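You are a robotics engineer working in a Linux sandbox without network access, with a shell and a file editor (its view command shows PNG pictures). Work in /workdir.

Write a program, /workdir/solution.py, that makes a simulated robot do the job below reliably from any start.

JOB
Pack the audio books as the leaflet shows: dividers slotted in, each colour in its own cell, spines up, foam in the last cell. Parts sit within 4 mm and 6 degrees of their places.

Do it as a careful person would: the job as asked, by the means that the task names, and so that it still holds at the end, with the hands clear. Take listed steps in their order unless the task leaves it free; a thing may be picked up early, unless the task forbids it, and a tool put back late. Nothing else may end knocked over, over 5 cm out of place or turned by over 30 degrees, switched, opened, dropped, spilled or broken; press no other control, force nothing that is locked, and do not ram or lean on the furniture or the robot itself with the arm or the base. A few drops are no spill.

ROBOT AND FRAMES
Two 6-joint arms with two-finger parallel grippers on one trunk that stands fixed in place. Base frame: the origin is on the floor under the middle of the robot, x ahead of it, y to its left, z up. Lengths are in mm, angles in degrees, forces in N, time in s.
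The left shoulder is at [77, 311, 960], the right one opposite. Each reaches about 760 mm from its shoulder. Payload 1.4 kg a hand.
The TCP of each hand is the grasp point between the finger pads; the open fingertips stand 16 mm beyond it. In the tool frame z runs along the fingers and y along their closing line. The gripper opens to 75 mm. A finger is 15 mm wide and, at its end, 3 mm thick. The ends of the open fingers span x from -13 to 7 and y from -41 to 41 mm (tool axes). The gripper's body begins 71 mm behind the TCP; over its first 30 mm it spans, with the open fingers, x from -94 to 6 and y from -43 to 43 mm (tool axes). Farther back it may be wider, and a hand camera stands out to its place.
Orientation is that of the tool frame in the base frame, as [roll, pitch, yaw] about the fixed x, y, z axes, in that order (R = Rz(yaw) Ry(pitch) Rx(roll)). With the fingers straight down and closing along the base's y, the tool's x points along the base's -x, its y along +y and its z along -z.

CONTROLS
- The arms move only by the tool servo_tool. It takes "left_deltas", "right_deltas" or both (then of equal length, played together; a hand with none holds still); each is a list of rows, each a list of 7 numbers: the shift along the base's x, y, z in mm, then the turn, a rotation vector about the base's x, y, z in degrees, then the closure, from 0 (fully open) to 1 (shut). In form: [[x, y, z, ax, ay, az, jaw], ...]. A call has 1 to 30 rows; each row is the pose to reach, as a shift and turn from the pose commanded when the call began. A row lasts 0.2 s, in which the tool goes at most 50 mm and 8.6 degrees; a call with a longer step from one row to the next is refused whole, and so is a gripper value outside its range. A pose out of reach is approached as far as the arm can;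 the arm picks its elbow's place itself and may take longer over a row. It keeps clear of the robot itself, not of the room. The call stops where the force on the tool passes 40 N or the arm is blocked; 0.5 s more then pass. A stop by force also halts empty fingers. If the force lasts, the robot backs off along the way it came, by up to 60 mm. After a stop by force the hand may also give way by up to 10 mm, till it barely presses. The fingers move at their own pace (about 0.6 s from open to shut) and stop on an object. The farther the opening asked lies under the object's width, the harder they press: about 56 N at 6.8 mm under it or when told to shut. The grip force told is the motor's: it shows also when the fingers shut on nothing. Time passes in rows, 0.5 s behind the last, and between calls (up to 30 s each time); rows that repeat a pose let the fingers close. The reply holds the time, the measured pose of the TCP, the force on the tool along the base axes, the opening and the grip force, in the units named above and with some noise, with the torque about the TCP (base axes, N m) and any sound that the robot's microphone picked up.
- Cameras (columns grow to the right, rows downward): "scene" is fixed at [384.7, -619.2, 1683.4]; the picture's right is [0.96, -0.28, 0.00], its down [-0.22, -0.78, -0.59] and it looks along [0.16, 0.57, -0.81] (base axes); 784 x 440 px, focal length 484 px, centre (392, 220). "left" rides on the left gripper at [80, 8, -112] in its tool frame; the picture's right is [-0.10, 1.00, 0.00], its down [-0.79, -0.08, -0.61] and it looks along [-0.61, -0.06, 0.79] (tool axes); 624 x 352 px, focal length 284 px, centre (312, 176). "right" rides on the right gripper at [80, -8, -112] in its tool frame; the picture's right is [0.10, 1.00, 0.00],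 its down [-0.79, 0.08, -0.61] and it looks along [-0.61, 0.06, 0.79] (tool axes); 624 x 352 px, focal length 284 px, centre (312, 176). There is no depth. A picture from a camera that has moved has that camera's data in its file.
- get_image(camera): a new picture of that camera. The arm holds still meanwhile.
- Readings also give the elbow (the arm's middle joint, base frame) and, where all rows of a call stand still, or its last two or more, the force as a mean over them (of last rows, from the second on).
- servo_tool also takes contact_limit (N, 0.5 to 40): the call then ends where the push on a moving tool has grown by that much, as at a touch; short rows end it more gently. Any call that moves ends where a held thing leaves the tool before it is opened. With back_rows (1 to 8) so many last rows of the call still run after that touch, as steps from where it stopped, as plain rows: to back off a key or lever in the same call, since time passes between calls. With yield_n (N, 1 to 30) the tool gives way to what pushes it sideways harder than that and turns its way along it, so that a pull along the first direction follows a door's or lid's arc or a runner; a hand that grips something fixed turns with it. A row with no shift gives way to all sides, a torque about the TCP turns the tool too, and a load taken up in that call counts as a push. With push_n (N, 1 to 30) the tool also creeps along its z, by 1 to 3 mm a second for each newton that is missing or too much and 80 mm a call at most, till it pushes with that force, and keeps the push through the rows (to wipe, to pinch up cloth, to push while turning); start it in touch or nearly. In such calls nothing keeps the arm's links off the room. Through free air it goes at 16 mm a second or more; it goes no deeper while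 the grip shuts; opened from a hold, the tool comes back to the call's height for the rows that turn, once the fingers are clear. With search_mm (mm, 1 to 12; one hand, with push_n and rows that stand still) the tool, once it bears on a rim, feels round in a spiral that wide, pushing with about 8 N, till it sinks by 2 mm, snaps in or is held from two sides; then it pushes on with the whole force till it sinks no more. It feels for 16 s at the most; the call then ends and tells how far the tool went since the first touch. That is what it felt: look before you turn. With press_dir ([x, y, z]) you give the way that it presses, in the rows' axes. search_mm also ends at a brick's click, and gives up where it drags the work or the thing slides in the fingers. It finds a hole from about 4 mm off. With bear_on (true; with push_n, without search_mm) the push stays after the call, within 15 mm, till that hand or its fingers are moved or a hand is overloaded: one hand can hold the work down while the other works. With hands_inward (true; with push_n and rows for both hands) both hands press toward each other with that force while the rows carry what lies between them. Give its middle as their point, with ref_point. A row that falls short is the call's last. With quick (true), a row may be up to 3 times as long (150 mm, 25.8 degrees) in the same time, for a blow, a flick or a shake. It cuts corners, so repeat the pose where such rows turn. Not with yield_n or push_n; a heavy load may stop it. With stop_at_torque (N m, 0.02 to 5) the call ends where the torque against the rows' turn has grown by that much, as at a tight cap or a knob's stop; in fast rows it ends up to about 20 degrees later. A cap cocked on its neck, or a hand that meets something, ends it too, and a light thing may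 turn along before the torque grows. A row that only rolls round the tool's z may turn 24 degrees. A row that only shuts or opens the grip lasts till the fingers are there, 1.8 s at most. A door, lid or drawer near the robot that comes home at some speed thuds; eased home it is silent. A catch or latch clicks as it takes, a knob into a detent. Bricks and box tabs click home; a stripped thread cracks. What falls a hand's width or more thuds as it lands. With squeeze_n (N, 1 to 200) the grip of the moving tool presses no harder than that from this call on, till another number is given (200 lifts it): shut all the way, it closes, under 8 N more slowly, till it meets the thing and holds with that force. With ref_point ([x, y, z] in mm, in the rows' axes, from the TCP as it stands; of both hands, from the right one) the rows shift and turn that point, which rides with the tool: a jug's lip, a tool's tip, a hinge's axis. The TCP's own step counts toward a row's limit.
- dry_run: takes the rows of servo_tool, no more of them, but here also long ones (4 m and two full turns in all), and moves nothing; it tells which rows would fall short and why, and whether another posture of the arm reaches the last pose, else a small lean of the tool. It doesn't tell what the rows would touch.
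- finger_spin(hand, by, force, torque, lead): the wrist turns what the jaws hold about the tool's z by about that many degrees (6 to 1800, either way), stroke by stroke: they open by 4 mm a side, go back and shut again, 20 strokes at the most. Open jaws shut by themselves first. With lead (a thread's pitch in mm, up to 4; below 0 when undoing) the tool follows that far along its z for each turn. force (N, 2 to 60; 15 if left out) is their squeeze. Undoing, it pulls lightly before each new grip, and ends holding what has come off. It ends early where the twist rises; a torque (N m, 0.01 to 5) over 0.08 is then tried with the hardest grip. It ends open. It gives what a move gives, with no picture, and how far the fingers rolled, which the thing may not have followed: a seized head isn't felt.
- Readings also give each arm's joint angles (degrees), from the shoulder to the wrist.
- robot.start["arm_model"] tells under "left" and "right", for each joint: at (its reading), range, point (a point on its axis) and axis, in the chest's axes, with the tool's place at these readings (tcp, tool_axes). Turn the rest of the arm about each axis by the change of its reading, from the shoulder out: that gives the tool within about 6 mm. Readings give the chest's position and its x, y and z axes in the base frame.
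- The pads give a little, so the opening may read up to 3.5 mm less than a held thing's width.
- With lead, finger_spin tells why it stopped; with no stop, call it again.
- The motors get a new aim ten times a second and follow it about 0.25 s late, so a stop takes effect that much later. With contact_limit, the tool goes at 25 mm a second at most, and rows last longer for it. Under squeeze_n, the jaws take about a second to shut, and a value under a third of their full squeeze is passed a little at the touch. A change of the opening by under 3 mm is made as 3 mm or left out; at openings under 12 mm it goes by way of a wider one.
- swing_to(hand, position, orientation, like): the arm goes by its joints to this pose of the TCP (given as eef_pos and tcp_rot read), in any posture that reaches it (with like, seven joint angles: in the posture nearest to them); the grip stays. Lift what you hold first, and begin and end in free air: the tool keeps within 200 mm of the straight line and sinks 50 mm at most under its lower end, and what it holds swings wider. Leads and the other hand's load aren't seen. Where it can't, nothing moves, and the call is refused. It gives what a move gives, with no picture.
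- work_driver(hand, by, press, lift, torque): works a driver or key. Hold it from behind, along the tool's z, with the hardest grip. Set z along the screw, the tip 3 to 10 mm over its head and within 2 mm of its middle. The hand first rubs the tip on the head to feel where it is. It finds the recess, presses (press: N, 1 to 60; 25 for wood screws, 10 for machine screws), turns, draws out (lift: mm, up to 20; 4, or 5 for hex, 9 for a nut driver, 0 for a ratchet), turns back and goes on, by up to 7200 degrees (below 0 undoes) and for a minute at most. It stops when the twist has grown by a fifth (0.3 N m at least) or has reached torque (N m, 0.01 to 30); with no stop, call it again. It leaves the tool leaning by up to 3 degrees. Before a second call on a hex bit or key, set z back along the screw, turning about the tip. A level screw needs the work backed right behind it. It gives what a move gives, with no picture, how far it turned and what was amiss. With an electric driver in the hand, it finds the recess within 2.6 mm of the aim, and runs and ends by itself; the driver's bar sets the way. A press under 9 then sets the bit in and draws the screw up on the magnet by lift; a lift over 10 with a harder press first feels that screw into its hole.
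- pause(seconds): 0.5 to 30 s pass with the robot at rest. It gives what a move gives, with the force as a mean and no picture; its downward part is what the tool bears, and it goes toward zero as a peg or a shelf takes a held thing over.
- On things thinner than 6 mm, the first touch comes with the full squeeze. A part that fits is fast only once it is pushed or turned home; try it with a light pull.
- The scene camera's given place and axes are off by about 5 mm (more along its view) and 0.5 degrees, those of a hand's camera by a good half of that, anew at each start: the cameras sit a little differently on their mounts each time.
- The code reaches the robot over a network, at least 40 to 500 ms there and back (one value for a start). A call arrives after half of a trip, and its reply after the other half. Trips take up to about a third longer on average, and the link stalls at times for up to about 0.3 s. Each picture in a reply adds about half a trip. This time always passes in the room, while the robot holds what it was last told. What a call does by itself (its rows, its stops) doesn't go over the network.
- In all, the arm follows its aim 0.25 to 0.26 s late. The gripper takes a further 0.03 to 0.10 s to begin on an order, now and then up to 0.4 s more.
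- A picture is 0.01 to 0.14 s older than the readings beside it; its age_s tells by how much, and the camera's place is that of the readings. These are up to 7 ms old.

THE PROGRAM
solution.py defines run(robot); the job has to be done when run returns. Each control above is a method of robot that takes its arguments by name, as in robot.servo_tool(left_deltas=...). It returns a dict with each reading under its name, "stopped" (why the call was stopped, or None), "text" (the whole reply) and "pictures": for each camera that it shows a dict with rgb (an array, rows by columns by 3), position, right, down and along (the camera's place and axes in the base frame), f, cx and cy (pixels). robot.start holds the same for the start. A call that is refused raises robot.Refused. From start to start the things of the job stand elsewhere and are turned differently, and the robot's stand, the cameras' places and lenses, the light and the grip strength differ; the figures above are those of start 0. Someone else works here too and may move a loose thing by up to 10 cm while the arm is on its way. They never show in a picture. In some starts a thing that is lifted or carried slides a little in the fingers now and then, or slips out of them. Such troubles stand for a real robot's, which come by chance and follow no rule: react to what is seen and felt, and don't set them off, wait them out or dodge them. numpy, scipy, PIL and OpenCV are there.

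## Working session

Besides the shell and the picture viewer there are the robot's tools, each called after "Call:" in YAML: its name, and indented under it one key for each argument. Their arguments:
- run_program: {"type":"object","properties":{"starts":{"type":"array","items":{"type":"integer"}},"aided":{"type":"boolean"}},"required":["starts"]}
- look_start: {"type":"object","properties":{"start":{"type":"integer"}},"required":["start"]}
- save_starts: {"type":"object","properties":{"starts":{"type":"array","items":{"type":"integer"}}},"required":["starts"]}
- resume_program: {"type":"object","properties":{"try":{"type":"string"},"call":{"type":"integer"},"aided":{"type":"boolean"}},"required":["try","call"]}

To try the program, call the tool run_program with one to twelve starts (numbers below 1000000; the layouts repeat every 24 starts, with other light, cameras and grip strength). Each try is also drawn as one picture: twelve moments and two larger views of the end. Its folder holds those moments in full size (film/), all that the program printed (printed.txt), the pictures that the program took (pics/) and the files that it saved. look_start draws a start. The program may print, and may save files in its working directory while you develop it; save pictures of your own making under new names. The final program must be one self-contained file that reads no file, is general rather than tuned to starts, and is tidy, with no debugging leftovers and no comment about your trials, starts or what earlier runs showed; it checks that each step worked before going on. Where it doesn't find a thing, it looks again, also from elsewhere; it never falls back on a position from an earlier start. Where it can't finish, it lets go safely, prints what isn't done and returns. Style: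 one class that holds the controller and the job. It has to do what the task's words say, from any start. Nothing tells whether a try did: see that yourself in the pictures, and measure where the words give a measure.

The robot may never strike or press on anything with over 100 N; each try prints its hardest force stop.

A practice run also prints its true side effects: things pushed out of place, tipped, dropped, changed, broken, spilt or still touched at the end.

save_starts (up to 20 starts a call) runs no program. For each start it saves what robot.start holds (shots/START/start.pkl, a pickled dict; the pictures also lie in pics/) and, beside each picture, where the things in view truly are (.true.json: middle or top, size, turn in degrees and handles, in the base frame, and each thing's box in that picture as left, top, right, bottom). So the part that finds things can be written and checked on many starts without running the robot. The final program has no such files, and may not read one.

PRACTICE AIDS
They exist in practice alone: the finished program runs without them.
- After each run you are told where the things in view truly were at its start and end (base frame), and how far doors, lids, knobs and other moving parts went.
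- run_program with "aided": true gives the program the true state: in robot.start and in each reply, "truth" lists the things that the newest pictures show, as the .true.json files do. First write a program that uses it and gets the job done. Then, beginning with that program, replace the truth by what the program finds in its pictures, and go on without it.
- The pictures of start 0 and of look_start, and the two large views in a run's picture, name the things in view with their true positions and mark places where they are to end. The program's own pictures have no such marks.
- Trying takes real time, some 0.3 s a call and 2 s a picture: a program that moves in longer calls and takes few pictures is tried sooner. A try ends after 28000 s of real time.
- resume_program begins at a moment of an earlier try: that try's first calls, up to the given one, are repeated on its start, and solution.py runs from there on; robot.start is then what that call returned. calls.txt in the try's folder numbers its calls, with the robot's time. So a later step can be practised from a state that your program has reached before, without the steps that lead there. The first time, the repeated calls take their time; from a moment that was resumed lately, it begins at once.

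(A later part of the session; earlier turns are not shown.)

```bash
cd /workdir && cat src/h_job.py && cat t34.py tol.py t33.py
```

```text
    # ------------------------------------------------------------ the job

    def stages(self):
        """Gives each part its place in the box, and returns the leaflet's steps as lists of parts."""
        comb = [part for part in self.parts if part.kind == "comb"]
        crosses = sorted((part for part in self.parts if part.kind == "cross"), key=lambda part: -self.ground(part)[1])
        for part, y in zip(comb + crosses, (0, PITCH, 0, -PITCH)):
            part.cell = part.spot = np.array([0, y])
        contents = []
        for row, x in ((BACK_ROW, 58), (FRONT_ROW, -58)):
            for colour, y in zip(row, PITCH * np.array([1.5, 0.5, -0.5, -1.5])):
                for part in self.parts:
                    if part.colour == colour:
                        part.cell = part.spot = -self.label_side * np.array([x, y])
                        contents.append(part)
        return comb, crosses, contents[:-1], contents[-1:]

    def mates(self, part):
        """The other cassette of the same colour, if it is in its place."""
        return [other for other in self.parts if other is not part and other.colour == part.colour
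                and other.kind == "cassette" and self.sits(other)]

    def choose_spot(self, part):
        """The cassettes of a pair are set against the two sides of their cell.

        The lanes tell how far beside its spot a part passes the tops of its neighbours, and the rim.
        """
        side, lanes = self.label_side * (part.kind == "cassette"), np.array([-5, -5])
        for mate in self.mates(part):
            side, lanes = np.sign(part.cell[1] - self.relative(mate, self.box)[1, 3]), np.array([0, -3.3])
        part.spot, part.lanes = part.cell + (0, 10.3 * side), side * lanes

    def pack(self, part):
        """Takes a part from wherever it is to its place, and checks that it sits there."""
        self.empty_hands(keep=part)
        self.bring_box(leeway=(30, 35, 10))
        self.choose_spot(part)
        if part.lost:
            self.search(part)
        if self.sits(part):
            return
        self.fetch(part)
        arm = part.parent
        self.put_in(part)
        self.let_go(part)
        if not (part.lost or self.sits(part)):
            self.press(part, arm)
        if not self.sits(part):
            self.lose(part)
            raise Trouble(f"the {part.name} doesn't sit in its place")

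    def pack_stage(self, parts):
        """Packs these parts. One that fails waits for the others; what is in its cell is then looked at again."""
        for _ in range(4):
            for part in sorted(parts, key=lambda part: not part.lost):
                try:
                    if not self.sits(part):
                        self.persist(self.pack, part, tries=10 if part.kind in DIVIDERS else 4)
                except Trouble as trouble:
                    print("Left for later:", trouble)
                    if part.parent in self.arms:
                        for mate in self.mates(part):
                            self.lose(mate)
                    self.persist(self.clear_hands)
        if not all(map(self.sits, parts)):
            raise Trouble("a step of the leaflet can't be finished")

    def check_contents(self):
        """Looks at the packed box from two sides. What isn't seen in its place is lost."""
        self.find_holders()
        parts = [part for part in self.parts if part.kind not in DIVIDERS]
        matches = np.zeros(len(parts))
        for arm in self.arms:
            self.park(self.other(arm))
            view = self.look_at(arm, self.ground(self.box), distance=270)
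            self.check(view, self.box)
            for number, part in enumerate(parts):
                self.loosen(part, (0.5, 0.5, 2, 1, 1, 0.2))
                matches[number] = np.fmax(matches[number], self.fit(view, [part]))
        for part, match in zip(parts, matches):
            if match < 0.3 or not self.sits(part):
                self.lose(part)

    def empty_hands(self, keep=None):
        for arm in self.arms:
            if self.load(arm) not in (None, keep):
                self.find_holders()
                self.set_down(self.load(arm))

    def clear_hands(self):
        self.back_off()
        self.empty_hands()

    def run(self):
        try:
            self.persist(self.survey)
            self.persist(self.read_label, tries=6)
            stages = self.stages()
            for parts in stages:
                self.pack_stage(parts)
            self.persist(self.check_contents)
            for parts in stages:
                self.pack_stage(parts)
        except Trouble as trouble:
            print("Stopping:", trouble)
        try:
            self.persist(self.clear_hands)
            for arm in self.arms:
                self.persist(self.park, arm)
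        except Trouble as trouble:
            print("The hands aren't clear:", trouble)
        missing = [part.name for part in self.parts if not self.sits(part)]
        if missing or not self.parts:
            print("Not packed:", ", ".join(missing) or "everything")
        else:
            print("The box is packed.")


def run(robot):
    Packer(robot).run()
import numpy as np,sys,glob,ast
def inbox(T):
    b=[t for t in T if t['name']=='cassette box']
    if not b: return None
    b=b[0];a=np.radians((b['yaw']+180)%180-90);out=[]
    for t in T:
        z=complex(*(np.array(t['centre'][:2])-b['centre'][:2]))*np.exp(-1j*a)
        if t is not b and abs(z.real)<120 and abs(z.imag)<90 and t['centre'][2]<786: out.append((t['name'],z))
    return out
def load(d): return [ast.literal_eval(l) for l in open(d+'/truth.txt')]
if __name__=='__main__':
  for d in sys.argv[1:]:
    last=None
    for n,cam,T in load(d):
        o=inbox(T)
        if o is None: continue
        for nm,z in o:
            key=(nm[:5],int(np.sign(z.real)) if nm[0] in'bf' else 0,int(np.floor(z.imag/20.5)) if nm[0] in 'bf' else int(round(z.imag/41)))
            last=last or {}
            h=last.setdefault(key,[])
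            if not h or abs(h[-1][1]-z)>1.3: h.append((n,z))
    print(d)
    for k,h in last.items(): print('  ',k,' '.join(f'#{n}:{z.real:.1f},{z.imag:.1f}' for n,z in h))
import numpy as np,sys
D=[]
for l in open(sys.argv[1]):
    v=list(map(float,l.split()));P=np.array(v[4:]).reshape(-1,2)-v[1:3];a=np.radians((v[3]+180)%180-90)
    z=(P[:,0]+1j*P[:,1])*np.exp(-1j*a);cy=np.round((z.imag-20.5)/41)*41+20.5
    for k,(q,c) in enumerate(zip(z,cy)): D.append((v[0],k,q.real-np.sign(q.real)*57.9,abs(q.imag-c),q.imag-c))
D=np.array(D);print(len(D),'x',np.percentile(D[:,2],[0,2,10,50,90,98,100]).round(1),'|y|',np.percentile(D[:,3],[0,2,10,50,90,98,100]).round(1))
for nom in (8.5,9,9.5):
    d=np.hypot(D[:,2],D[:,3]-nom);print(nom,np.sort(d)[-8:].round(1),np.percentile(d,[50,90]).round(1))
print(D[np.argsort(-np.hypot(D[:,2],D[:,3]-9.25))[:10]].round(1))
for k in range(12): m=D[:,1]==k;print(k,D[m,2].mean().round(1),D[m,2].std().round(1),D[m,3].mean().round(1),D[m,3].std().round(1))
import numpy as np,sys,glob,re
rows=[]
for l in open(sys.argv[1]):
    v=list(map(float,l.split()));P=np.array(v[4:]).reshape(-1,2)-v[1:3];a=np.radians((v[3]+180)%180-90)
    z=(P[:,0]+1j*P[:,1])*np.exp(-1j*a)
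    d=sorted(glob.glob(f'runs/*_start{int(v[0])}'))[-1];L=[x for x in open(d+'/log.txt') if not x.startswith('      ')]
    seen={};cnt={}
    for i,x in enumerate(L):
        if x.startswith('INSPECT') and 'cassette' in x and 'True' in x and L[i-1].startswith('   seen'):
            f=lambda s:np.array([list(map(float,x.split())) for x in re.findall(r'\[(.*?)\]',s)[:2]])
            e=f(L[i-1]);g=f(L[i-2]);m=e.mean(0);col=x.split()[1];cnt[col]=cnt.get(col,0)+1
            q=z[np.argmin(abs(z-(m[0]+1j*m[1])))]
            if abs(q-(m[0]+1j*m[1]))>7: continue
            cy=np.round((m[1]-20.5)/41)*41+20.5;s=np.sign(m[1]-cy);cx=np.sign(m[0])*57.9
            ins=np.array(list(map(float,re.findall(r'\[(.*?)\]',x)[0].split())))
            rows.append((v[0],cnt[col],g.mean(0)[0]-cx,m[0]-cx,q.real-cx,s*(g.mean(0)[1]-cy),s*(m[1]-cy),s*(q.imag-cy),m[2]-9,s*(e[1,1]-e[0,1]),e[1,2]-e[0,2],ins[0],s*ins[1]))
R=np.array(rows);np.set_printoptions(precision=2,suppress=True,linewidth=160)
for k in (1,2):
    r=R[R[:,1]==k];print('n',k,len(r),'[glide x, seen x, true x, glide y, seen y, true y, height, dy, dz, insx, insy]');print(' mean',r[:,2:].mean(0));print(' sd  ',r[:,2:].std(0))
    print(' corr with true x',np.corrcoef(r[:,2:].T)[2]);print(' corr with true y',np.corrcoef(r[:,2:].T)[5])
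print(R[(R[:,7]<6.6)].round(1))
```

```bash
cd /workdir && python3 t34.py runs/043_start44[4-9] runs/043_start45* 2>&1 | cut -c1-260 | grep -v "'divi" | head -220
```

```text
runs/043_start444
   ('comb ', 0, 0) #69:0.0,0.0 #466:2.0,-0.1
   ('cross', 0, 1) #94:0.4,41.0
   ('cross', 0, 0) #120:0.0,0.0
   ('cross', 0, -1) #143:0.6,-41.0
   ('boxed', 1, 2) #167:58.8,52.0
   ('boxed', 1, 3) #197:57.5,71.0
   ('boxed', 1, 0) #218:58.5,13.0
   ('boxed', 1, 1) #247:59.1,31.0
   ('boxed', 1, -2) #271:60.1,-28.1
   ('boxed', 1, -1) #296:58.7,-10.1
   ('boxed', 1, -4) #322:59.6,-71.1
   ('boxed', 1, -3) #347:60.2,-52.1
   ('boxed', -1, 2) #367:-57.2,53.0 #386:-56.2,52.0 #396:-56.3,50.0
   ('boxed', -1, 3) #396:-58.6,69.1 #446:-58.7,66.1 #493:-58.7,68.1
   ('boxed', -1, 0) #419:-57.7,10.0 #446:-57.6,12.0 #493:-57.7,10.0
runs/043_start445
   ('comb ', 0, 0) #64:0.0,0.0 #363:-1.0,-1.0 #366:-1.0,1.0
   ('cross', 0, 1) #88:-1.3,41.0
   ('cross', 0, 0) #113:0.0,1.0
   ('cross', 0, -1) #137:0.3,-41.0
   ('boxed', -1, -3) #163:-58.9,-51.0
   ('boxed', -1, -4) #195:-56.2,-70.0 #388:-58.2,-70.0
   ('boxed', -1, -1) #216:-59.2,-9.0
   ('boxed', -1, -2) #246:-56.5,-31.0
   ('boxed', -1, 1) #267:-59.5,31.0 #345:-58.5,30.0
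   ('boxed', -1, 0) #296:-55.8,11.0 #363:-57.8,11.0
   ('boxed', -1, 3) #321:-58.8,71.0
   ('boxed', -1, 2) #345:-59.1,52.0
   ('boxed', 1, -3) #370:55.1,-51.0
   ('boxed', 1, -4) #395:56.8,-70.0
   ('boxed', 1, -1) #421:56.8,-10.0
runs/043_start446
   ('comb ', 0, 0) #95:-1.0,-1.0 #353:0.0,0.0 #431:-2.0,0.0
   ('cross', 0, 1) #121:-1.0,41.0
   ('cross', 0, 0) #148:-1.0,1.0
   ('cross', 0, -1) #174:0.0,-41.0 #456:-1.0,-40.0 #507:0.0,-41.0
   ('boxed', -1, -3) #200:-60.0,-51.0
   ('boxed', -1, -4) #229:-59.0,-69.0
   ('boxed', -1, -1) #250:-60.0,-9.0
   ('boxed', -1, -2) #279:-59.0,-30.0 #330:-59.0,-25.0
   ('boxed', -1, 1) #300:-58.0,31.0 #330:-59.0,29.0
   ('boxed', -1, 0) #330:-60.0,12.0
   ('boxed', -1, 3) #353:-57.0,71.0
   ('boxed', -1, 2) #381:-59.0,53.0
   ('boxed', 1, -3) #434:54.0,-54.0 #456:54.0,-51.0
   ('boxed', 1, -4) #463:55.0,-71.0
   ('boxed', 1, -1) #487:57.0,-9.0
runs/043_start447
   ('comb ', 0, 0) #65:0.0,1.0 #380:-1.0,0.0 #508:1.0,-0.0
   ('cross', 0, 1) #90:-1.3,42.0
   ('cross', 0, 0) #116:1.0,-0.0
   ('cross', 0, -1) #141:0.3,-41.0
   ('boxed', 1, 2) #173:58.9,53.0
   ('boxed', 1, 3) #201:56.2,70.0
   ('boxed', 1, 0) #223:59.2,10.0 #380:58.2,12.0
   ('boxed', 1, 1) #255:58.5,30.0
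   ('boxed', 1, -2) #299:58.5,-30.0
   ('boxed', 1, -1) #327:58.8,-11.0 #380:58.8,-13.0
   ('boxed', 1, -4) #350:58.8,-70.0 #380:58.8,-67.0
   ('boxed', 1, -3) #380:59.1,-50.0
   ('boxed', -1, 2) #408:-58.1,54.0 #423:-58.1,52.0
   ('boxed', -1, 3) #433:-58.8,70.0
   ('boxed', -1, 0) #455:-58.8,12.0
runs/043_start448
   ('comb ', 0, 0) #65:0.0,1.0 #469:1.0,-0.0
   ('cross', 0, 1) #92:0.7,41.0
   ('cross', 0, 0) #129:0.0,0.0
   ('cross', 0, -1) #153:0.3,-41.0
   ('boxed', 1, 2) #205:58.0,54.0 #226:57.9,51.0
   ('boxed', 1, 3) #233:57.2,70.0
   ('boxed', 1, 0) #262:58.2,13.0 #285:58.2,10.0
   ('boxed', 1, 1) #292:59.5,30.0
   ('boxed', 1, -2) #319:57.5,-28.0
   ('boxed', 1, -1) #348:57.8,-10.0
   ('boxed', 1, -4) #379:57.8,-71.0
   ('boxed', 1, -3) #426:57.1,-54.0
   ('boxed', -1, 2) #447:-57.1,51.0
   ('boxed', -1, 3) #476:-58.8,71.0
   ('boxed', -1, 0) #497:-58.8,11.0
runs/043_start449
   ('comb ', 0, 0) #62:-1.0,-1.0 #475:-2.0,-0.1
   ('cross', 0, 1) #86:-1.4,40.0 #314:-1.5,42.0
   ('cross', 0, 0) #116:-1.0,1.0 #307:-1.0,-1.0
   ('cross', 0, -1) #142:-0.6,-40.0
   ('boxed', -1, -3) #171:-59.3,-51.1
   ('boxed', -1, -4) #205:-56.6,-71.0 #259:-56.7,-68.0 #475:-58.6,-70.1
   ('boxed', -1, -1) #233:-56.7,-11.0 #252:-56.7,-9.0 #259:-56.5,-14.0 #443:-58.5,-14.1
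   ('boxed', -1, -2) #259:-59.0,-31.1
   ('boxed', -1, 1) #284:-60.1,29.9
   ('boxed', -1, 0) #314:-59.5,11.9
   ('boxed', -1, 3) #336:-60.5,69.9
   ('boxed', -1, 2) #366:-59.9,52.9
   ('boxed', 1, -3) #395:56.9,-53.0 #423:56.8,-51.0
   ('boxed', 1, -4) #423:55.5,-70.1 #475:55.4,-68.1
   ('boxed', 1, -1) #450:57.4,-10.0 #475:57.5,-13.0
   ('boxed', 1, -2) #479:56.1,-30.1
   ('boxed', 1, 1) #503:56.0,29.0 #519:55.9,32.0
runs/043_start450
   ('comb ', 0, 0) #73:0.0,1.0 #124:1.0,0.0
   ('cross', 0, 1) #99:0.0,41.0
   ('cross', 0, 0) #124:1.0,-1.0
   ('cross', 0, -1) #149:0.0,-41.0
   ('boxed', 1, 2) #174:59.0,54.0 #196:59.0,51.0
   ('boxed', 1, 3) #203:57.0,71.0
   ('boxed', 1, 0) #231:59.0,12.0 #249:59.0,10.0
   ('boxed', 1, 1) #256:59.0,30.0
   ('boxed', 1, -2) #282:60.0,-31.0 #301:59.0,-32.0
   ('boxed', 1, -1) #308:60.0,-12.0
   ('boxed', 1, -4) #338:60.0,-70.0
   ('boxed', 1, -3) #362:60.0,-53.0
   ('boxed', -1, 2) #383:-56.0,51.0
   ('boxed', -1, 3) #411:-59.0,69.0
   ('boxed', -1, 0) #432:-57.0,8.0
runs/043_start451
   ('comb ', 0, 0) #70:0.0,1.0 #349:-0.0,-1.0 #395:-1.0,0.0 #471:-0.0,-1.0
   ('cross', 0, 1) #94:-0.3,41.0
   ('cross', 0, 0) #118:1.0,-0.0
   ('cross', 0, -1) #142:0.3,-41.0
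   ('boxed', -1, -3) #166:-58.9,-50.0
   ('boxed', -1, -4) #195:-58.2,-70.0
   ('boxed', -1, -1) #223:-58.2,-10.0 #349:-58.2,-13.0
   ('boxed', -1, -2) #248:-56.5,-30.0
   ('boxed', -1, 1) #269:-58.4,32.0 #297:-58.5,28.0 #349:-58.5,30.0
   ('boxed', -1, 0) #297:-57.8,10.0 #349:-57.8,13.0
   ('boxed', -1, 3) #320:-57.8,70.0 #349:-57.8,67.0
   ('boxed', -1, 2) #349:-58.1,50.0
   ('boxed', 1, -3) #375:58.1,-53.0 #395:58.1,-51.0
   ('boxed', 1, -4) #402:58.8,-71.0 #450:58.8,-68.0
   ('boxed', 1, -1) #422:58.8,-12.0 #443:58.8,-10.0 #450:58.8,-14.0
   ('boxed', 1, -2) #504:58.5,-31.0
   ('boxed', 1, 1) #504:58.5,30.0
   ('boxed', 1, 0) #609:58.2,10.0
runs/043_start452
   ('comb ', 0, 0) #62:-1.0,1.0 #259:0.0,0.0 #404:1.0,-1.0
   ('cross', 0, 1) #87:-0.3,40.0 #270:-0.3,42.0
   ('cross', 0, 0) #113:-1.0,-1.0 #527:0.0,0.0
   ('cross', 0, -1) #136:0.3,-42.0 #140:-0.7,-41.0 #527:0.3,-42.0
   ('boxed', 1, 2) #180:58.0,57.0 #201:58.0,55.0
   ('boxed', 1, 3) #211:58.2,71.0
   ('boxed', 1, 0) #237:58.2,13.0
   ('boxed', 1, 1) #263:55.6,31.0 #270:58.6,32.0
   ('boxed', 1, -2) #297:57.5,-30.0
   ('boxed', 1, -1) #325:57.8,-10.0
   ('boxed', 1, -4) #352:57.8,-70.0
   ('boxed', 1, -3) #380:59.1,-52.0
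   ('boxed', -1, 2) #408:-56.1,52.0
   ('boxed', -1, 3) #436:-58.8,69.0
   ('boxed', -1, 0) #471:-58.8,11.0 #571:-58.8,13.0
runs/043_start453
   ('comb ', 0, 0) #72:0.0,1.0 #406:1.0,-0.0
   ('cross', 0, 1) #102:0.7,41.0
   ('cross', 0, 0) #128:1.0,1.0
   ('cross', 0, -1) #151:1.3,-41.0
   ('boxed', 1, 2) #184:58.9,52.0
   ('boxed', 1, 3) #217:57.2,71.0
   ('boxed', 1, 0) #247:58.2,11.0
   ('boxed', 1, 1) #275:59.5,31.0
   ('boxed', 1, -2) #298:59.5,-28.0 #322:59.5,-30.0
   ('boxed', 1, -1) #329:57.9,-9.0
   ('boxed', 1, -4) #353:57.8,-70.0
   ('boxed', 1, -3) #383:59.1,-51.0
   ('boxed', -1, 2) #406:-57.1,54.0 #425:-57.1,52.0
   ('boxed', -1, 3) #435:-58.8,70.0
   ('boxed', -1, 0) #459:-56.8,10.0
runs/043_start454
   ('comb ', 0, 0) #60:0.0,1.0 #64:1.0,0.0 #161:0.0,-1.0 #345:-1.0,0.0 #371:0.0,-1.0
   ('cross', 0, 1) #84:0.0,41.0
   ('cross', 0, 0) #112:1.0,0.0
   ('cross', 0, -1) #136:1.0,-41.0
   ('boxed', 1, 2) #161:59.0,53.0
   ('boxed', 1, 3) #191:59.0,70.0
   ('boxed', 1, 0) #214:59.0,13.0
   ('boxed', 1, 1) #249:59.0,31.0
   ('boxed', 1, -2) #270:58.0,-30.0
   ('boxed', 1, -1) #301:59.0,-11.0
   ('boxed', 1, -4) #326:58.0,-70.0
   ('boxed', 1, -3) #352:59.0,-53.0
   ('boxed', -1, 2) #374:-57.0,51.0
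   ('boxed', -1, 3) #403:-58.0,69.0
   ('boxed', -1, 0) #429:-58.0,11.0
runs/043_start455
   ('comb ', 0, 0) #65:1.0,1.0 #197:0.0,0.0
   ('cross', 0, 1) #89:0.7,41.0
   ('cross', 0, 0) #124:1.0,-0.0
   ('cross', 0, -1) #147:0.3,-41.0 #279:1.3,-42.0
   ('boxed', 1, 2) #175:58.9,51.0 #204:60.0,54.0
   ('boxed', 1, 3) #204:56.2,71.0
   ('boxed', 1, 0) #231:58.2,10.0
   ('boxed', 1, 1) #258:56.5,29.0
   ('boxed', 1, -2) #283:59.5,-31.0
   ('boxed', 1, -1) #308:59.8,-11.0
   ('boxed', 1, -4) #332:58.8,-70.0 #352:57.8,-71.0
   ('boxed', 1, -3) #362:58.1,-53.0
   ('boxed', -1, 2) #398:-58.1,53.0 #420:-58.1,50.0
   ('boxed', -1, 3) #427:-57.8,69.0
   ('boxed', -1, 0) #448:-57.9,8.0
```

```bash
cd /workdir && cat src/a_head.py | head -330
```

```text
"""Packs the audio book box as its leaflet shows.

The box is slid between the two racks, where both hands reach it. The comb and
the cross dividers are slotted in, the cassettes go into their cells by colour
and the foam block goes in last.

All things are modelled as sets of cuboids, whose edges are fitted to the
pictures. One Kalman filter holds the poses of the things together with the
errors of the arms and cameras. Lengths are in mm, angles in degrees.
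"""
import itertools

import cv2
import numpy as np
from scipy.optimize import linear_sum_assignment
from scipy.spatial import ConvexHull
from scipy.spatial.transform import Rotation

TABLE = 740.0
BOX_HALF = (124.2, 90.3)
RIM, FLOOR, WALL, LINER, GROOVE, PITCH = 57.0, 9.0, 5.8, 4.2, 5.0, 41.0
RACK_HALF = (135.0, 125.0)
BOARD = 6.0
PLINTH = (165.0, 858.0)  # the front and the top of the robot's body, with a margin
SIZES = {"cassette": (109.0, 17.0, 70.0), "foam": (108.0, 34.0, 68.0),
         "comb": (167.0, 3.0, 48.0), "cross": (235.0, 3.0, 48.0)}

# The leaflet's rows, from left to right as seen from the label.
BACK_ROW = ("red", "yellow", "blue", "white")
FRONT_ROW = ("green", "orange", "purple", "foam")
SHADES = {"red": (170, 35, 35), "yellow": (205, 170, 30), "blue": (35, 75, 170),
          "white": (200, 200, 195), "green": (30, 120, 60), "orange": (215, 105, 30),
          "purple": (95, 45, 145)}
# Shade, brightness against the picture's light parts, and the leeway of both, where not as for a coloured cassette.
LOOKS = {"box": ((170, 125, 75), -0.6, 0.2, 0.8), "foam": ((50, 52, 57), -1.3, 0.16, 0.5),
         "comb": ((110, 109, 108), -0.6, 0.15, 0.9), "cross": ((110, 109, 108), -0.6, 0.15, 0.9),
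         "white": (SHADES["white"], 0.1, 0.16, 0.5)}

DIVIDERS = ("comb", "cross")

# Where along a part the fingers take it, and the hand's tilt. More tilt reaches farther.
SPOTS = {"comb": ((-62, 8), (-62, 15), (-62, 25), (-62, 32)),
         "cross": ((-68, 8), (-68, 15), (-72, 22), (-78, 30), (-80, 38))}
SPOTS["cassette"] = SPOTS["foam"] = ((0, 5), (-5, 12), (-12, 18), (-20, 24), (-28, 29), (-34, 33),
                                     (-38, 38), (-40, 42))

OPENING = 75.0
MATCH = 0.38  # the share of a thing's edges that a picture has to show
BITE = 18.0  # how far the fingertips reach down a part
ELBOW = 28.0  # the least angle of the elbow; a stretched arm takes its own friction for a push on the hand
CRUISE = TABLE + 98  # the lowest point of a hand on the way
SLIDE = 18.0  # a load is carried this much higher, as it may slide down between the fingers
OVERRUN = 55.0  # how far a travelling hand goes on after its load has dropped
PRESS = 18.0  # how far a hand is aimed below a thing that it drags; the soft arm makes some newtons of that
CUBE = np.array(list(itertools.product((-1.0, 1.0), repeat=3)))
STANDING = np.array([1, 1, 0.02, 0.005, 0.005, 0.3])  # how a thing on the table can shift


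class Record:
    """A bundle of named values."""

    def __init__(self, **values):
        self.__dict__.update(values)


class Trouble(Exception):
    """A step that could not be done."""


class Postponed(Trouble):
    """A step that is not worth trying again before something else has been done."""


# ---------------------------------------------------------------- geometry

def pose(shift=(0, 0, 0), turn=(0, 0, 0)):
    """A 4x4 transform from a shift and a rotation vector."""
    matrix = np.eye(4)
    matrix[:3, :3] = cv2.Rodrigues(np.radians(np.asarray(turn, float)))[0]
    matrix[:3, 3] = shift
    return matrix


def poses(shifts, turns):
    matrices = np.tile(np.eye(4), (len(shifts), 1, 1))
    matrices[:, :3, :3], matrices[:, :3, 3] = turns.as_matrix(), shifts
    return matrices


def twist(matrix):
    """The shift and the rotation vector of a transform."""
    return np.r_[matrix[:3, 3], Rotation.from_matrix(matrix[:3, :3]).as_rotvec(degrees=True)]


def inverse(matrix):
    result = np.eye(4)
    result[:3, :3] = matrix[:3, :3].T
    result[:3, 3] = -result[:3, :3] @ matrix[:3, 3]
    return result


def apply(matrix, points):
    return np.asarray(points, float) @ matrix[:3, :3].T + matrix[:3, 3]


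def offset(start, end):
    """Shift and turn from one pose to another, both along the base axes."""
    step = end @ inverse(start)
    return np.r_[end[:3, 3] - start[:3, 3], twist(step)[3:]]


def moved(matrix, shift=(0, 0, 0), turn=(0, 0, 0)):
    """A pose shifted and turned about its own origin, along the base axes."""
    result = pose(turn=turn) @ matrix
    result[:3, 3] = matrix[:3, 3] + shift
    return result


def heading(matrix):
    return np.degrees(np.arctan2(matrix[1, 0], matrix[0, 0]))


def hand_pose(position, azimuth=0.0, tilt=0.0):
    """Fingers down, then tilted towards the azimuth, in which the hand's camera looks."""
    return pose(position, (0, 0, azimuth)) @ pose(turn=(0, 180 - tilt, 0))


# ---------------------------------------------------------------- shapes
# A shape is an array of cuboids (lowest and highest corner). Its origin is the
# middle of its underside, x runs along it and z is up.

def block(x, y, z):
    return np.sort(np.array([x, y, z], float)).T


def box_shape():
    length, width = BOX_HALF
    inner_x, inner_y, gap = length - WALL, width - WALL, GROOVE / 2
    stops = np.r_[LINER - inner_y, [k * PITCH + side * gap for k in (-1, 0, 1) for side in (-1, 1)],
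                  inner_y - LINER].reshape(-1, 2)
    blocks = [block((-length, length), (-width, width), (0, FLOOR))]
    for side in (-1, 1):
        blocks.append(block((-length, length), (side * inner_y, side * width), (0, RIM)))
        blocks.append(block((side * inner_x, side * length), (-width, width), (0, RIM)))
        blocks += [block((end * gap, end * (inner_x - LINER)),
                         (side * (inner_y - LINER), side * inner_y), (FLOOR, RIM)) for end in (-1, 1)]
        blocks += [block((side * (inner_x - LINER), side * inner_x), span, (FLOOR, RIM))
                   for span in stops]
    return np.array(blocks)


def part_shape(kind):
    length, thickness, height = SIZES[kind]
    across = (-thickness / 2, thickness / 2)
    if kind not in ("comb", "cross"):
        return np.array([block((-length / 2, length / 2), across, (0, height))])
    slots = (-PITCH, 0, PITCH) if kind == "comb" else (0,)
    stops = np.r_[-length / 2, [slot + side * GROOVE / 2 for slot in slots for side in (-1, 1)],
                  length / 2].reshape(-1, 2)
    back = (0, height / 2) if kind == "comb" else (height / 2, height)
    return np.array([block((-length / 2, length / 2), across, back)]
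                    + [block(span, across, (0, height)) for span in stops])


def rack_slots(side):
    """Where the cassettes and the dividers stand on a rack; side is +1 for the left one."""
    cassettes = [(x, side * y) for y in (-100, -60, -20, 20) for x in (-66, 66)]
    del cassettes[1]
    return cassettes, [(0, side * 67), (0, side * 107)]


def rack_shape(side):
    blocks = [block((-RACK_HALF[0], RACK_HALF[0]), (-RACK_HALF[1], RACK_HALF[1]), (0, BOARD))]
    for slots, half, gap in zip(rack_slots(side), (50, 100), (9.5, 2.5)):
        blocks += [block((x - half, x + half), (y + k * gap, y + k * (gap + 3)), (BOARD, BOARD + 14))
                   for x, y in slots for k in (-1, 1)]
    return np.array(blocks)


def finger_drop(tilt):
    """How far the lowest corner of a fingertip is below the TCP at this tilt."""
    return 16 * np.cos(np.radians(tilt)) + 7 * np.sin(np.radians(tilt))


def top_grip(size, along, tilt, lean=0.0, bite=BITE, spare=19.0):
    """The hand's pose in a block's frame, and its opening, for a grip over the block's top.

    A hand that leans to one side turns the block as it closes.
    """
    _, thickness, height = size
    half, cos, sin = thickness / 2, np.cos(np.radians(lean)), abs(np.sin(np.radians(lean)))
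    tips = half * (cos - sin) - bite
    far, near = half * (cos + sin), (tips * sin - half) / cos
    middle = (along, np.sign(lean) * (far + near) / 2, tips + finger_drop(tilt))
    return (pose((0, 0, height - half), (lean, 0, 0)) @ hand_pose(middle, 0, tilt),
            min(far - near + spare, OPENING))


def rolled(kind, roll):
    """A part as a block that stands on one of its long sides: its frame in the part's, and its size."""
    length, thickness, height = SIZES[kind]
    size = (length, height, thickness) if roll % 180 else SIZES[kind]
    return pose((0, 0, height / 2), (roll, 0, 0)) @ pose((0, 0, -size[2] / 2)), size


def hand_hulls(opening):
    """Corner points of the two fingers, the gripper's body and the camera, in the tool frame."""
    finger = np.array([(7, 0, 16), (-13, 0, 16), (7, 3, 16), (-13, 3, 16), (7, 0, -71),
                       (-94, 0, -71), (-94, 25, -71), (7, 25, -60), (7, 25, -90)], float)
    return ([(finger + (0, opening / 2, 0)) * (1, side, 1) for side in (-1, 1)]
            + [CUBE * (51, 46, 21) + (-44, 0, -89), CUBE * (50, 18, 16) + (50, 0, -116)])


def hand_points(opening):
    """Points all over the hand, in the tool frame."""
    return np.vstack([np.linspace(hull[a], hull[b], 9) for hull in hand_hulls(opening)
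                      for a, b in itertools.combinations(range(len(hull)), 2)])


def gap_to_hand(points, opening):
    """About how far points, given in a hand's frame, stay from that hand."""
    planes = [ConvexHull(hull).equations for hull in hand_hulls(opening)]
    return min((points @ each[:, :3].T + each[:, 3]).max(1).min() for each in planes)


def corners(shape):
    low, high = shape[:, 0].min(0), shape[:, 1].max(0)
    return np.array(list(itertools.product(*zip(low, high))))


def footprint(shape):
    return corners(shape)[-1, :2]


def clearance(first, first_half, second, second_half):
    """The gap between rectangles given by (x, y, heading) and half sizes; below 0 they overlap."""
    first, second = np.asarray(first, float), np.asarray(second, float)
    between = (second[..., 0] - first[..., 0]) + 1j * (second[..., 1] - first[..., 1])
    turn = np.radians(second[..., 2] - first[..., 2])
    cos, sin, gaps = np.abs(np.cos(turn)), np.abs(np.sin(turn)), []
    for place, own, other in ((first, first_half, second_half), (second, second_half, first_half)):
        local = between * np.exp(-1j * np.radians(place[..., 2]))
        gaps += [np.abs(local.real) - own[0] - cos * other[0] - sin * other[1],
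                 np.abs(local.imag) - own[1] - sin * other[0] - cos * other[1]]
    return np.max(gaps, axis=0)


def edge_points(shape, spacing):
    """Points on the cuboids' edges, with direction, edge number and the two face normals."""
    rows = []
    for low, high in shape:
        for axis, ends in itertools.product(range(3), itertools.product((0, 1), repeat=2)):
            count = max(1, int((high[axis] - low[axis]) / spacing))
            points, normals = np.empty((count, 3)), np.zeros(3)
            points[:, axis] = low[axis] + (np.arange(count) + 0.5) / count * (high[axis] - low[axis])
            for other, end in zip(np.delete(np.arange(3), axis), ends):
                points[:, other] = (low, high)[end][other]
                normals[other] = 2 * end - 1
            rows.append(np.c_[points, np.tile(np.r_[np.eye(3)[axis], normals, len(rows)], (count, 1))])
    rows = np.vstack(rows)
    return Record(point=rows[:, :3], along=rows[:, 3:6], normals=rows[:, 6:9],
                  edge=rows[:, 9].astype(int))


def face_points(size, spacing):
    """Points on the faces of a block around the origin, each with its share of the area along the normal."""
    counts, rows = np.ceil(size / spacing).astype(int), []
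    for axis, side in itertools.product(range(3), (-1, 1)):
        lines = [(np.arange(count) + 0.5) / count - 0.5 for count in counts]
        lines[axis] = [side / 2]
        area = side * np.eye(3)[axis] * np.prod(np.delete(size / counts, axis))
        rows += [np.r_[size * point, area] for point in itertools.product(*lines)]
    return Record(point=np.array(rows)[:, :3], area=np.array(rows)[:, 3:])


def cast(origin, directions, solids):
    """Depth, solid and face axis that each ray meets first; solids are (pose, shape) pairs."""
    depth = np.full(len(directions), np.inf)
    solid, face = np.full((2, len(directions)), -1)
    for number, (matrix, shape) in enumerate(solids):
        start = apply(inverse(matrix), origin)
        local = directions @ matrix[:3, :3]
        slope = 1 / np.where(np.abs(local) < 1e-9, 1e-9, local)
        bounds = (corners(shape)[[0, -1], None] - start) * slope
        rays = np.flatnonzero(bounds.min(0).max(1) < bounds.max(0).min(1))
        low, high = ((shape[:, k] - start) * slope[rays, None] for k in (0, 1))
        entry = np.minimum(low, high)
        near, far = entry.max(2), np.maximum(low, high).min(2)
        near = np.where((near < far) & (near > 0), near, np.inf)
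        first = (np.arange(len(rays)), near.argmin(1))
        closer = near[first] < depth[rays]
        rays = rays[closer]
        depth[rays], solid[rays], face[rays] = near[first][closer], number, entry[first].argmax(1)[closer]
    return depth, solid, face


# ---------------------------------------------------------------- pictures

def camera_pose(picture):
    matrix = np.eye(4)
    axes = np.transpose([picture["right"], picture["down"], picture["along"]])
    matrix[:3, :3], matrix[:3, 3] = Rotation.from_matrix(axes).as_matrix(), picture["position"]
    return matrix


def prepared(view):
    """Adds to a view what the edge fits work on: log colours with the hue stressed, and edge maps."""
    log = np.log(view.rgb + 20)
    view.features = np.ascontiguousarray(2 * log - 1.4 * log.mean(2, keepdims=True))
    view.coarse, view.fine = edge_maps(view.features, view.hidden)
    return view


def hue(rgb):
    """Red over green and green over blue, as logarithms."""
    return -np.diff(np.log(np.asarray(rgb, np.float32) + 12), axis=-1)


def project(view, points):
    """Pixels of points that are given in the camera's frame."""
    return view.focal * points[..., :2] / np.maximum(points[..., 2:], 1.0) + view.centre


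def look_up(maps, pixels, layer=0):
    """Values of a stack of maps at the nearest pixels; zero outside the picture."""
    _, height, width = maps.shape
    column, row = np.rint(pixels[..., 0]).astype(np.int32), np.rint(pixels[..., 1]).astype(np.int32)
    inside = (column >= 0) & (column < width) & (row >= 0) & (row < height)
    return maps.take((layer * height + row) * width + column, mode="clip") * inside
```

```bash
cd /workdir && cat src/z_dev.py && cat src/d_move.py
```

```text
# ---- dev hooks
import pickle,sys,types,time,os,traceback,gzip
np.set_printoptions(precision=1,suppress=True,linewidth=200)
_m=types.ModuleType('packer_rec');sys.modules['packer_rec']=_m;_m.Record=Record;Record.__module__='packer_rec'
_n=[0,0,0];_snap=Packer.snap;_fit=Packer.fit;_refine=Packer.refine;_last=[]
def _snap2(self,camera):
    v=_snap(self,camera);_n[0]+=1;v.id=_n[0];return v
def _refine2(self,*a):
    r=_refine(self,*a);_last.append(r);return r
def _save(view):
    if not hasattr(view,'saved'):
        view.saved=1;cv2.imwrite(f'view{view.id:03d}.png',np.dstack([view.rgb[...,::-1].astype(np.uint8),255-view.hidden.astype(np.uint8)]))
    return Record(**{k_:v for k_,v in view.__dict__.items() if k_ in('camera','focal','centre','id','eye')})
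def _st(self): return {k_:v for k_,v in self.__dict__.items() if k_!='robot'}
def _fit2(self,view,things,*a,**k):
    _n[1]+=1
    with gzip.open(f'fit{_n[1]:03d}.pkl','wb',1) as f: pickle.dump((_st(self),_save(view),things,a,k),f)
    _last.clear();m=_fit(self,view,things,*a,**k);r=max(_last,key=lambda r:r.score) if _last else None
    print(f'      fit {_n[1]} view {view.id} {view.camera.name} {things[0].kind}x{len(things)} m={m:.2f}',f'z={np.linalg.norm(r.guess):.1f}' if hasattr(r,'guess') else '')
    return m
Packer.snap=_snap2;Packer.fit=_fit2;Packer.refine=_refine2
def _after(name,text):
    old=getattr(Packer,name)
    def new(self,*a,**k):
        r=old(self,*a,**k);t=text(self,r,*a,**k)
        if t: print(t)
        return r
    setattr(Packer,name,new)
def _held(s,arm):
    p=s.load(arm)
    if p is None or p is s.box: return ''
    h=SIZES[p.kind][0]/2;return ' '.join(map(str,apply(s.relative(p,s.box),[(-h,0,0),(h,0,0)])))
_after('watch',lambda s,r,p,**k:f'   seen {_held(s,p.parent)} in hand {twist(s.relative(p.parent,p))} #{s.robot.n}')
for _w in('settle','wiggle','glide','shift'): _after(_w,lambda s,r,arm,*a,_w=_w,**k:_held(s,arm) and f'   {_w} {_held(s,arm)} #{s.robot.n}')
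_after('inspect',lambda s,r,p,arm:f'INSPECT {p.name} m={p.match:.2f} {twist(inverse(s.goal(p,arm))@s.relative(p,s.box))} {s.sits(p)} #{s.robot.n}')
def _opt(r): return f'{r.arm.name} at={r.hand[:3,3]} tilt={np.degrees(np.arcsin(r.hand[0,2])):.0f} lean={r.lean} roll={r.roll} open={r.opening:.0f} serves={r.serves} cost={r.cost:.0f}'
_after('choose_grip',lambda s,r,p:f'GRIP {p.name} '+(f'{_opt(r)} #{s.robot.n}' if r else 'none'))
_after('hand_over',lambda s,r,p:f'HANDOVER {p.name} {_opt(p.grip)} #{s.robot.n}')
_after('regrip',lambda s,r,p:f'REGRIP {p.name} {_opt(p.grip)} #{s.robot.n}')
_after('set_down',lambda s,r,p:f'SETDOWN {p.name} {twist(s.frame(p))} #{s.robot.n}')
_after('check_contents',lambda s,r:'FINAL '+' | '.join(f'{p.colour[:3]} {p.match:.2f} {int(p.lost)} {twist(inverse(s.goal(p))@s.relative(p,s.box))[:3]}' for p in s.parts))
_after('drag',lambda s,r,p:f'DRAG {r} {p.name} to {twist(s.frame(p))[:3]} #{s.robot.n}')
_after('close',lambda s,r,arm,*a:f'   closed {r}')
_after('wall_grip',lambda s,r,poses:'WALL none' if r is None else f'WALL {r[0].name} {twist(r[1])} {r[2]}/{len(poses)} from {s.ground(s.box)} #{s.robot.n}')
_after('read_label',lambda s,r:f'LABEL {s.label_side} box {s.ground(s.box)} #{s.robot.n}')
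_after('survey',lambda s,r:f'SURVEY box {s.ground(s.box)} foam {s.ground(s.foam)} {s.foam.match:.2f} '+' '.join(p.colour[:3] for p in s.parts))
_after('best_place',lambda s,r,v,t,*a,**k:f'   place {t.kind} {r[0][:2,3]} {heading(r[0]):.0f} {r[1]:.2f}')
_after('locate',lambda s,r,p,*a:f'FOUND {r>SIZES[p.kind][0]} {r:.0f} {p.name} {twist(s.frame(p))} m={p.match:.2f}')
_drive=Packer.drive
def _drive2(s,arm,aims,pace=40.,rest=1):
    r=_drive(s,arm,aims,pace,rest)
    if sys._getframe(1).f_code.co_name=='settle': print('      try',twist(inverse(aims[-1])@arm.reading),arm.trim)
    return r
Packer.drive=_drive2
def _dump(s,r,part,centre):
    _n[2]+=1
    with gzip.open(f'search{_n[2]:02d}.pkl','wb',1) as f: pickle.dump((_st(s),[_save(v) for v in r],part,centre,s.robot.truth),f)
    return f'SEARCH {_n[2]} {part.name} {centre}'
_after('search_views',_dump)
class _Tap:
    def __init__(s,r): s.r=r;s.start=r.start;s.Refused=r.Refused;s.n=0;s.truth=None
    def __getattr__(s,name):
        def call(**k):
            rep=getattr(s.r,name)(**k);s.n+=1;s.truth=rep.get('truth',s.truth)
            if name=='get_image' and 'truth' in rep: open('truth.txt','a').write(repr((s.n,k['camera'],rep['truth']))+'\n')
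            if name=='servo_tool':
                odd=[l for l in rep['text'].split('\n') if not l.startswith(('clock','left_','right_','chest','stops so far')) and 'allow a turn' not in l]
                if odd or rep['stopped']: print('   !! call',s.n,rep['clock'],' | '.join(odd)[:170],[rep[a+'_eef_pos'] for a in('left','right') if a+'_deltas' in k])
            return rep
        return call
def _main(P): P.run()
#EXTRA
def run(robot):
    with open('log.txt','w',buffering=1) as f:
        old=sys.stdout;sys.stdout=f
        try: _main(Packer(_Tap(robot)))
        except Exception: traceback.print_exc(file=f)
        finally: sys.stdout=old
    # ------------------------------------------------------------ moving

    PLAY = np.array([0.2, 0.86, 0.47, 0.36, 0.35, 0.28])  # how far a moving joint trails its command
    SAG = np.array([0, -0.14, 0, -0.1, 0, 0])
    JITTER = np.array([0.14, 0.3, 0.6, 0.54, 0.26, 0.26])  # smaller steps get only a part of the lead

    def send(self, arm, aims, pace=40.0, rest=1, **options):
        """Runs through commanded poses in straight lines and rests some rows. Returns whether all rows were run."""
        rows, last = [], arm.command
        for aim in aims:
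            step = offset(last, aim).reshape(2, 3)
            count = int(np.max(np.linalg.norm(step, axis=1) / (pace, min(6.5, pace / 2)))) + 1
            rows += [moved(last, *step * k / count) for k in range(1, count + 1)]
            last = aim
        rows += [last] * rest
        for first in range(0, len(rows), 30):
            batch, before = rows[first:first + 30], arm.reading
            reply = self.robot.servo_tool(**self.deltas(arm, batch), **options)
            for each in self.arms:
                self.take_reading(each, reply)
            arm.command = batch[-1]
            if reply["stopped"]:
                arm.command, arm.trim = arm.reading, np.zeros(6)
            load, loose = self.load(arm), "left the tool" in reply["text"]
            if load and (loose or arm.width < 0.4 * arm.held):
                self.lose(load)
                back = (before - arm.reading)[:2, 3]
                load.place[:2, 3] += back * min(1, OVERRUN / (np.linalg.norm(back) + 1))
                raise Trouble(f"the {load.name} slipped out of the fingers")
            if loose:
                return False
            if reply["stopped"]:
                raise Trouble(f"the {arm.name} hand ran into something")
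            if "as far as" in reply["text"]:
                self.anchor(arm)
                return False
        return True

    def anchor(self, arm):
        """After a row that fell short, the commanded pose isn't known. This commands one just within reach."""
        arm.command, arm.trim = moved(arm.reading, 6 * self.inward(arm, arm.reading)), np.zeros(6)
        turn = Rotation.from_matrix(arm.command[:3, :3]).as_euler("xyz", degrees=True)
        try:
            self.take_reading(arm, self.robot.swing_to(hand=arm.name, position=arm.command[:3, 3].tolist(),
                                                       orientation=turn.tolist(), like=arm.posture))
        except self.robot.Refused:
            arm.command = arm.reading

    @staticmethod
    def inward(arm, hand):
        """The level direction from a hand's pose to its shoulder."""
        way = (arm.pivots[0] - hand[:3, 3]) * (1, 1, 0)
        return way / np.linalg.norm(way)

    @staticmethod
    def deltas(arm, poses):
        closure = np.clip(1 - arm.opening / OPENING, 0, 1)
        rows = [[*offset(arm.command, each), closure] for each in poses]
        return {arm.name + "_deltas": np.round(rows, 3).tolist()}

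    def drive(self, arm, aims, pace=40.0, rest=1):
        """Takes the hand through poses as they are read. Each joint is led by as much as it trails."""
        commands, last = [], arm.reading
        for aim in aims:
            rates = self.jacobian(arm, self.solve(arm, aim)[0])
            steps = np.linalg.lstsq(rates, offset(last, aim), rcond=None)[0]
            lead = rates @ (self.SAG + self.PLAY * np.clip(steps / self.JITTER, -1, 1)) + arm.trim
            commands += [moved(each, lead[:3], lead[3:]) for each in (last, aim)]
            last = aim
        return self.send(arm, commands, pace, rest)

    def shift(self, arm, step, pace=8.0):
        self.drive(arm, [moved(arm.reading, step)], pace)

    def set_jaws(self, arm, opening, **options):
        """Opens or shuts the fingers. A part that turns between them can end the call before they are there."""
        arm.opening = opening
        for _ in range(3):
            if self.send(arm, [arm.command], **options):
                break

    def travel(self, arm, goal, opening=OPENING, askew=0.0):
        """Goes to a true pose: up to a safe height, across (turned askew, if asked), and down.

        An empty hand takes this opening.
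        """
        if not self.load(arm):
            arm.opening = opening
        start, end, aims = self.frame(arm), self.as_read(arm, goal), []
        if np.abs(offset(start, goal) * (1, 1, 0, 2, 2, 2)).max() > 22:
            ends = [self.as_read(arm, self.lifted(arm, hand)) for hand in (start, goal)]
            first, last = (self.solve(arm, aim)[0] for aim in ends)
            shares = np.linspace(0, 1, 2 + int(np.abs(last - first).max() / 30))[1:-1]
            for share in (0.1, 0.45, 0.8) if askew else shares:
                angles = first + share * (last - first)
                hand = self.true_pose(arm, angles, self.chain(arm, angles)[0], self.mean[arm.states])
                aims.append(self.as_read(arm, self.lifted(arm, moved(hand, turn=(0, 0, askew)))))
            low = [self.headroom(arm, hand) > 5 for hand in (start, goal)]
            aims = ends[:1] * int(low[0]) + aims + ends[1:] * int(low[1])
        for skipped in range(len(aims) + 1):
            arrived = self.drive(arm, aims[skipped:] + [end], rest=5)
            if arrived or self.headroom(arm, self.frame(arm)) > 20 + SLIDE * bool(self.load(arm)):
                break
        miss = offset(arm.reading, end)
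        if np.abs(miss).max() > (45 if arrived else 25):
            raise Trouble(f"the {arm.name} hand can't go where it should")
        if arrived and np.abs(miss).max() > 7:
            arm.command = moved(arm.command, -miss[:3], -miss[3:])
            self.drive(arm, [end], rest=3)

    def headroom(self, arm, hand):
        """How far this pose has to be raised for the hand and its load to pass over everything."""
        points = [apply(hand, np.vstack(hand_hulls(arm.opening)))]
        points += [apply(hand @ self.relative(part, arm), corners(part.shape)) - (0, 0, SLIDE)
                   for part in self.family(arm)[1:]]
        return CRUISE - np.vstack(points)[:, 2].min()

    def lifted(self, arm, hand):
        """This pose at the safe height or above, and as much nearer as the arm needs there."""
        return self.within_reach(arm, moved(hand, (0, 0, max(self.headroom(arm, hand), 0))), spare=2)

    def rise(self, arm, least=0.0):
        """Goes up to the safe height, and at least this far. It goes straight as far as the arm can."""
        hand = self.frame(arm)
        height = max(self.headroom(arm, hand) + 5, least)
        if height > 5:
            self.glide(arm, [self.within_reach(arm, moved(hand, (0, 0, up)), spare=0)
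                             for up in (min(0.8 * height, 50), height)], pace=12)

    def settle(self, arm, goal, across, other, point=(0, 0, 0)):
        """Corrects the hand in free air till a point of it is near its place: across the fingers, and otherwise."""
        target, scatter, trim = self.as_read(arm, goal), np.repeat((1.5, 0.3), 3), arm.trim
        for leeway in np.linspace(1, 2, 12):
            miss = np.abs(apply(inverse(target) @ arm.reading, point) - point) / (other, across, other)
            if max(miss.max(), np.abs(offset(arm.reading, target)[3:]).max() / 0.6) < leeway:
                return
            if not self.drive(arm, [target], pace=8):
                break
            step = offset(arm.reading, target)
            change = 0.7 * step - 0.5 * np.clip(step, -scatter, scatter)
            arm.trim = np.clip(arm.trim + change, -10 * scatter, 10 * scatter)
        if np.abs(offset(arm.reading, target)).max() > 6:
            arm.trim = trim
            raise Trouble(f"the {arm.name} hand doesn't get to its place")

    def glide(self, arm, goals, pace=5.0):
        """Goes through true poses. Returns by how much the hand stays over the last one."""
        correction = self.as_read(arm, goals[-1]) @ inverse(goals[-1])
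        self.drive(arm, [correction @ goal for goal in goals], pace)
        return self.frame(arm)[2, 3] - goals[-1][2, 3]

    def push(self, arm, goal, tolerance=0.0, point=(0, 0, 0), tries=4, pace=5.0):
        """Goes to a pose against resistance: each try adds to the command what is still missing."""
        target = self.as_read(arm, goal)
        for _ in range(tries):
            step = offset(arm.reading, target)
            self.send(arm, [moved(arm.command, step[:3], step[3:])], pace)
            if np.all(np.abs(apply(arm.reading, point) - apply(target, point)) < tolerance):
                break

    def wiggle(self, arm, point, shift, turn, sink):
        """Circles and turns about a point of the hand, wider and wider, while bearing down."""
        centre, aims = apply(arm.reading, point), []
        for k in range(1, 15):
            size, angle = min(k / 10, (14 - k) / 2, 1), k * 2 * np.pi / 5
            step = (size * shift * np.cos(angle), size * shift * np.sin(angle), -sink * min(k / 3, 1))
            swivel = (0, 0, size * turn * np.sin(k * np.pi / 2))
            aims.append(pose(centre + step, swivel) @ pose(-centre) @ arm.reading)
        self.drive(arm, aims)

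    def can_run(self, arm, goals):
        """Asks the robot whether the hand can pass through these true poses."""
        correction = arm.reading @ inverse(self.frame(arm))
        reply = self.robot.dry_run(**self.deltas(arm, [correction @ goal for goal in goals]))
        return "short" not in reply["text"]

    def distance(self, points, thing):
        """About how near these points come to a thing."""
        local = apply(inverse(self.frame(thing)), points)[:, None]
        return np.maximum(thing.shape[:, 0] - local, local - thing.shape[:, 1]).max(2).min(initial=np.inf)

    def room_for(self, points, ignored=None):
        """The least distance from these points to the table and to all things but one."""
        low = points[points[:, 2] < CRUISE + 30]
        return min(points[:, 2].min() - TABLE,
                   *(self.distance(low, thing) for thing in self.standing() if thing is not ignored))

    def other(self, arm):
        return self.arms[arm is self.arms[0]]

    def nearest_arm(self, point):
        return min(self.arms, key=lambda arm: (bool(self.load(arm)), np.linalg.norm(arm.pivots[0, :2] - point[:2])))

    def within_reach(self, arm, hand, spare=6):
        """This pose in the air, drawn as much nearer as the arm needs, and lower where it is high up."""
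        for _ in range(20):
            if self.joint_slack(arm, hand) > spare:
                break
            hand = moved(hand, 10 * self.inward(arm, hand) - (0, 0, 4 * (self.headroom(arm, hand) < -30)))
        return hand

    def look_from(self, arm, hand):
        self.travel(arm, self.within_reach(arm, hand))
        return self.snap(arm.camera)

    def look_at(self, arm, point, turn=0.0, distance=300.0):
        """A picture of a place, with the hand turned aside from the arm's direction."""
        x, y = point[:2] - arm.pivots[0, :2]
        tilt = np.clip((np.hypot(x, y) - 430) / 8, 0, 35) + abs(turn) / 5
        hand = hand_pose((*point[:2], TABLE + 25), np.degrees(np.arctan2(y, x)) + turn, tilt)
        hand = hand @ pose((0.42 * distance - 80, 0, 112 - 0.91 * distance))
        return self.look_from(arm, moved(hand, (0, 0, max(self.headroom(arm, hand) + 20, 0))))

    def stand_by(self, arm, part=None, visited=None):
        """Takes a hand beside the box, from where its camera sees a face of the part that the other one packs.

        It is parked instead if the other hand is too near that post, or is about to visit a point too near it.
        """
        spot = part.spot * (1, 0.6) if part else (0, 0)
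        azimuth = -arm.side * (48 if part and part.kind == "comb" else 88)
        post = pose((*apply(self.frame(self.box), (*spot, 0))[:2], TABLE), (0, 0, azimuth))
        post = self.within_reach(arm, post @ hand_pose((-228, 0, 235), 0, 32))
        busy = [self.frame(self.other(arm))[1, 3]] + ([] if visited is None else [visited[1]])
        if min(arm.side * (post[1, 3] - np.array(busy))) < 175:
            self.park(arm)
        elif np.abs(offset(self.frame(arm), post)).max() > 25:
            self.travel(arm, post)

    def park(self, arm):
        place = hand_pose((270, arm.side * 440, 1000))
        if np.abs(offset(self.frame(arm), place)).max() > 25:
            self.travel(arm, place)

    def back_off(self):
        """Takes both hands straight up, out of whatever they are in."""
        for arm in self.arms:
            if self.load(arm) is self.box is not None:
                self.lose(self.box)
            if arm.opening == 0 and not self.load(arm):
                self.set_jaws(arm, min(max(arm.width, arm.held) + 16, OPENING))
            self.rise(arm)

    def persist(self, step, *arguments, tries=4):
        """Runs a step, and after trouble backs off and runs it again."""
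        for attempt in range(1, tries + 1):
            try:
                if attempt > 1:
                    self.back_off()
                return step(*arguments)
            except (Trouble, self.robot.Refused, ValueError) as trouble:
                if attempt == tries or isinstance(trouble, Postponed):
                    raise Trouble(str(trouble)) from None
                print("Trying again:", trouble)
```

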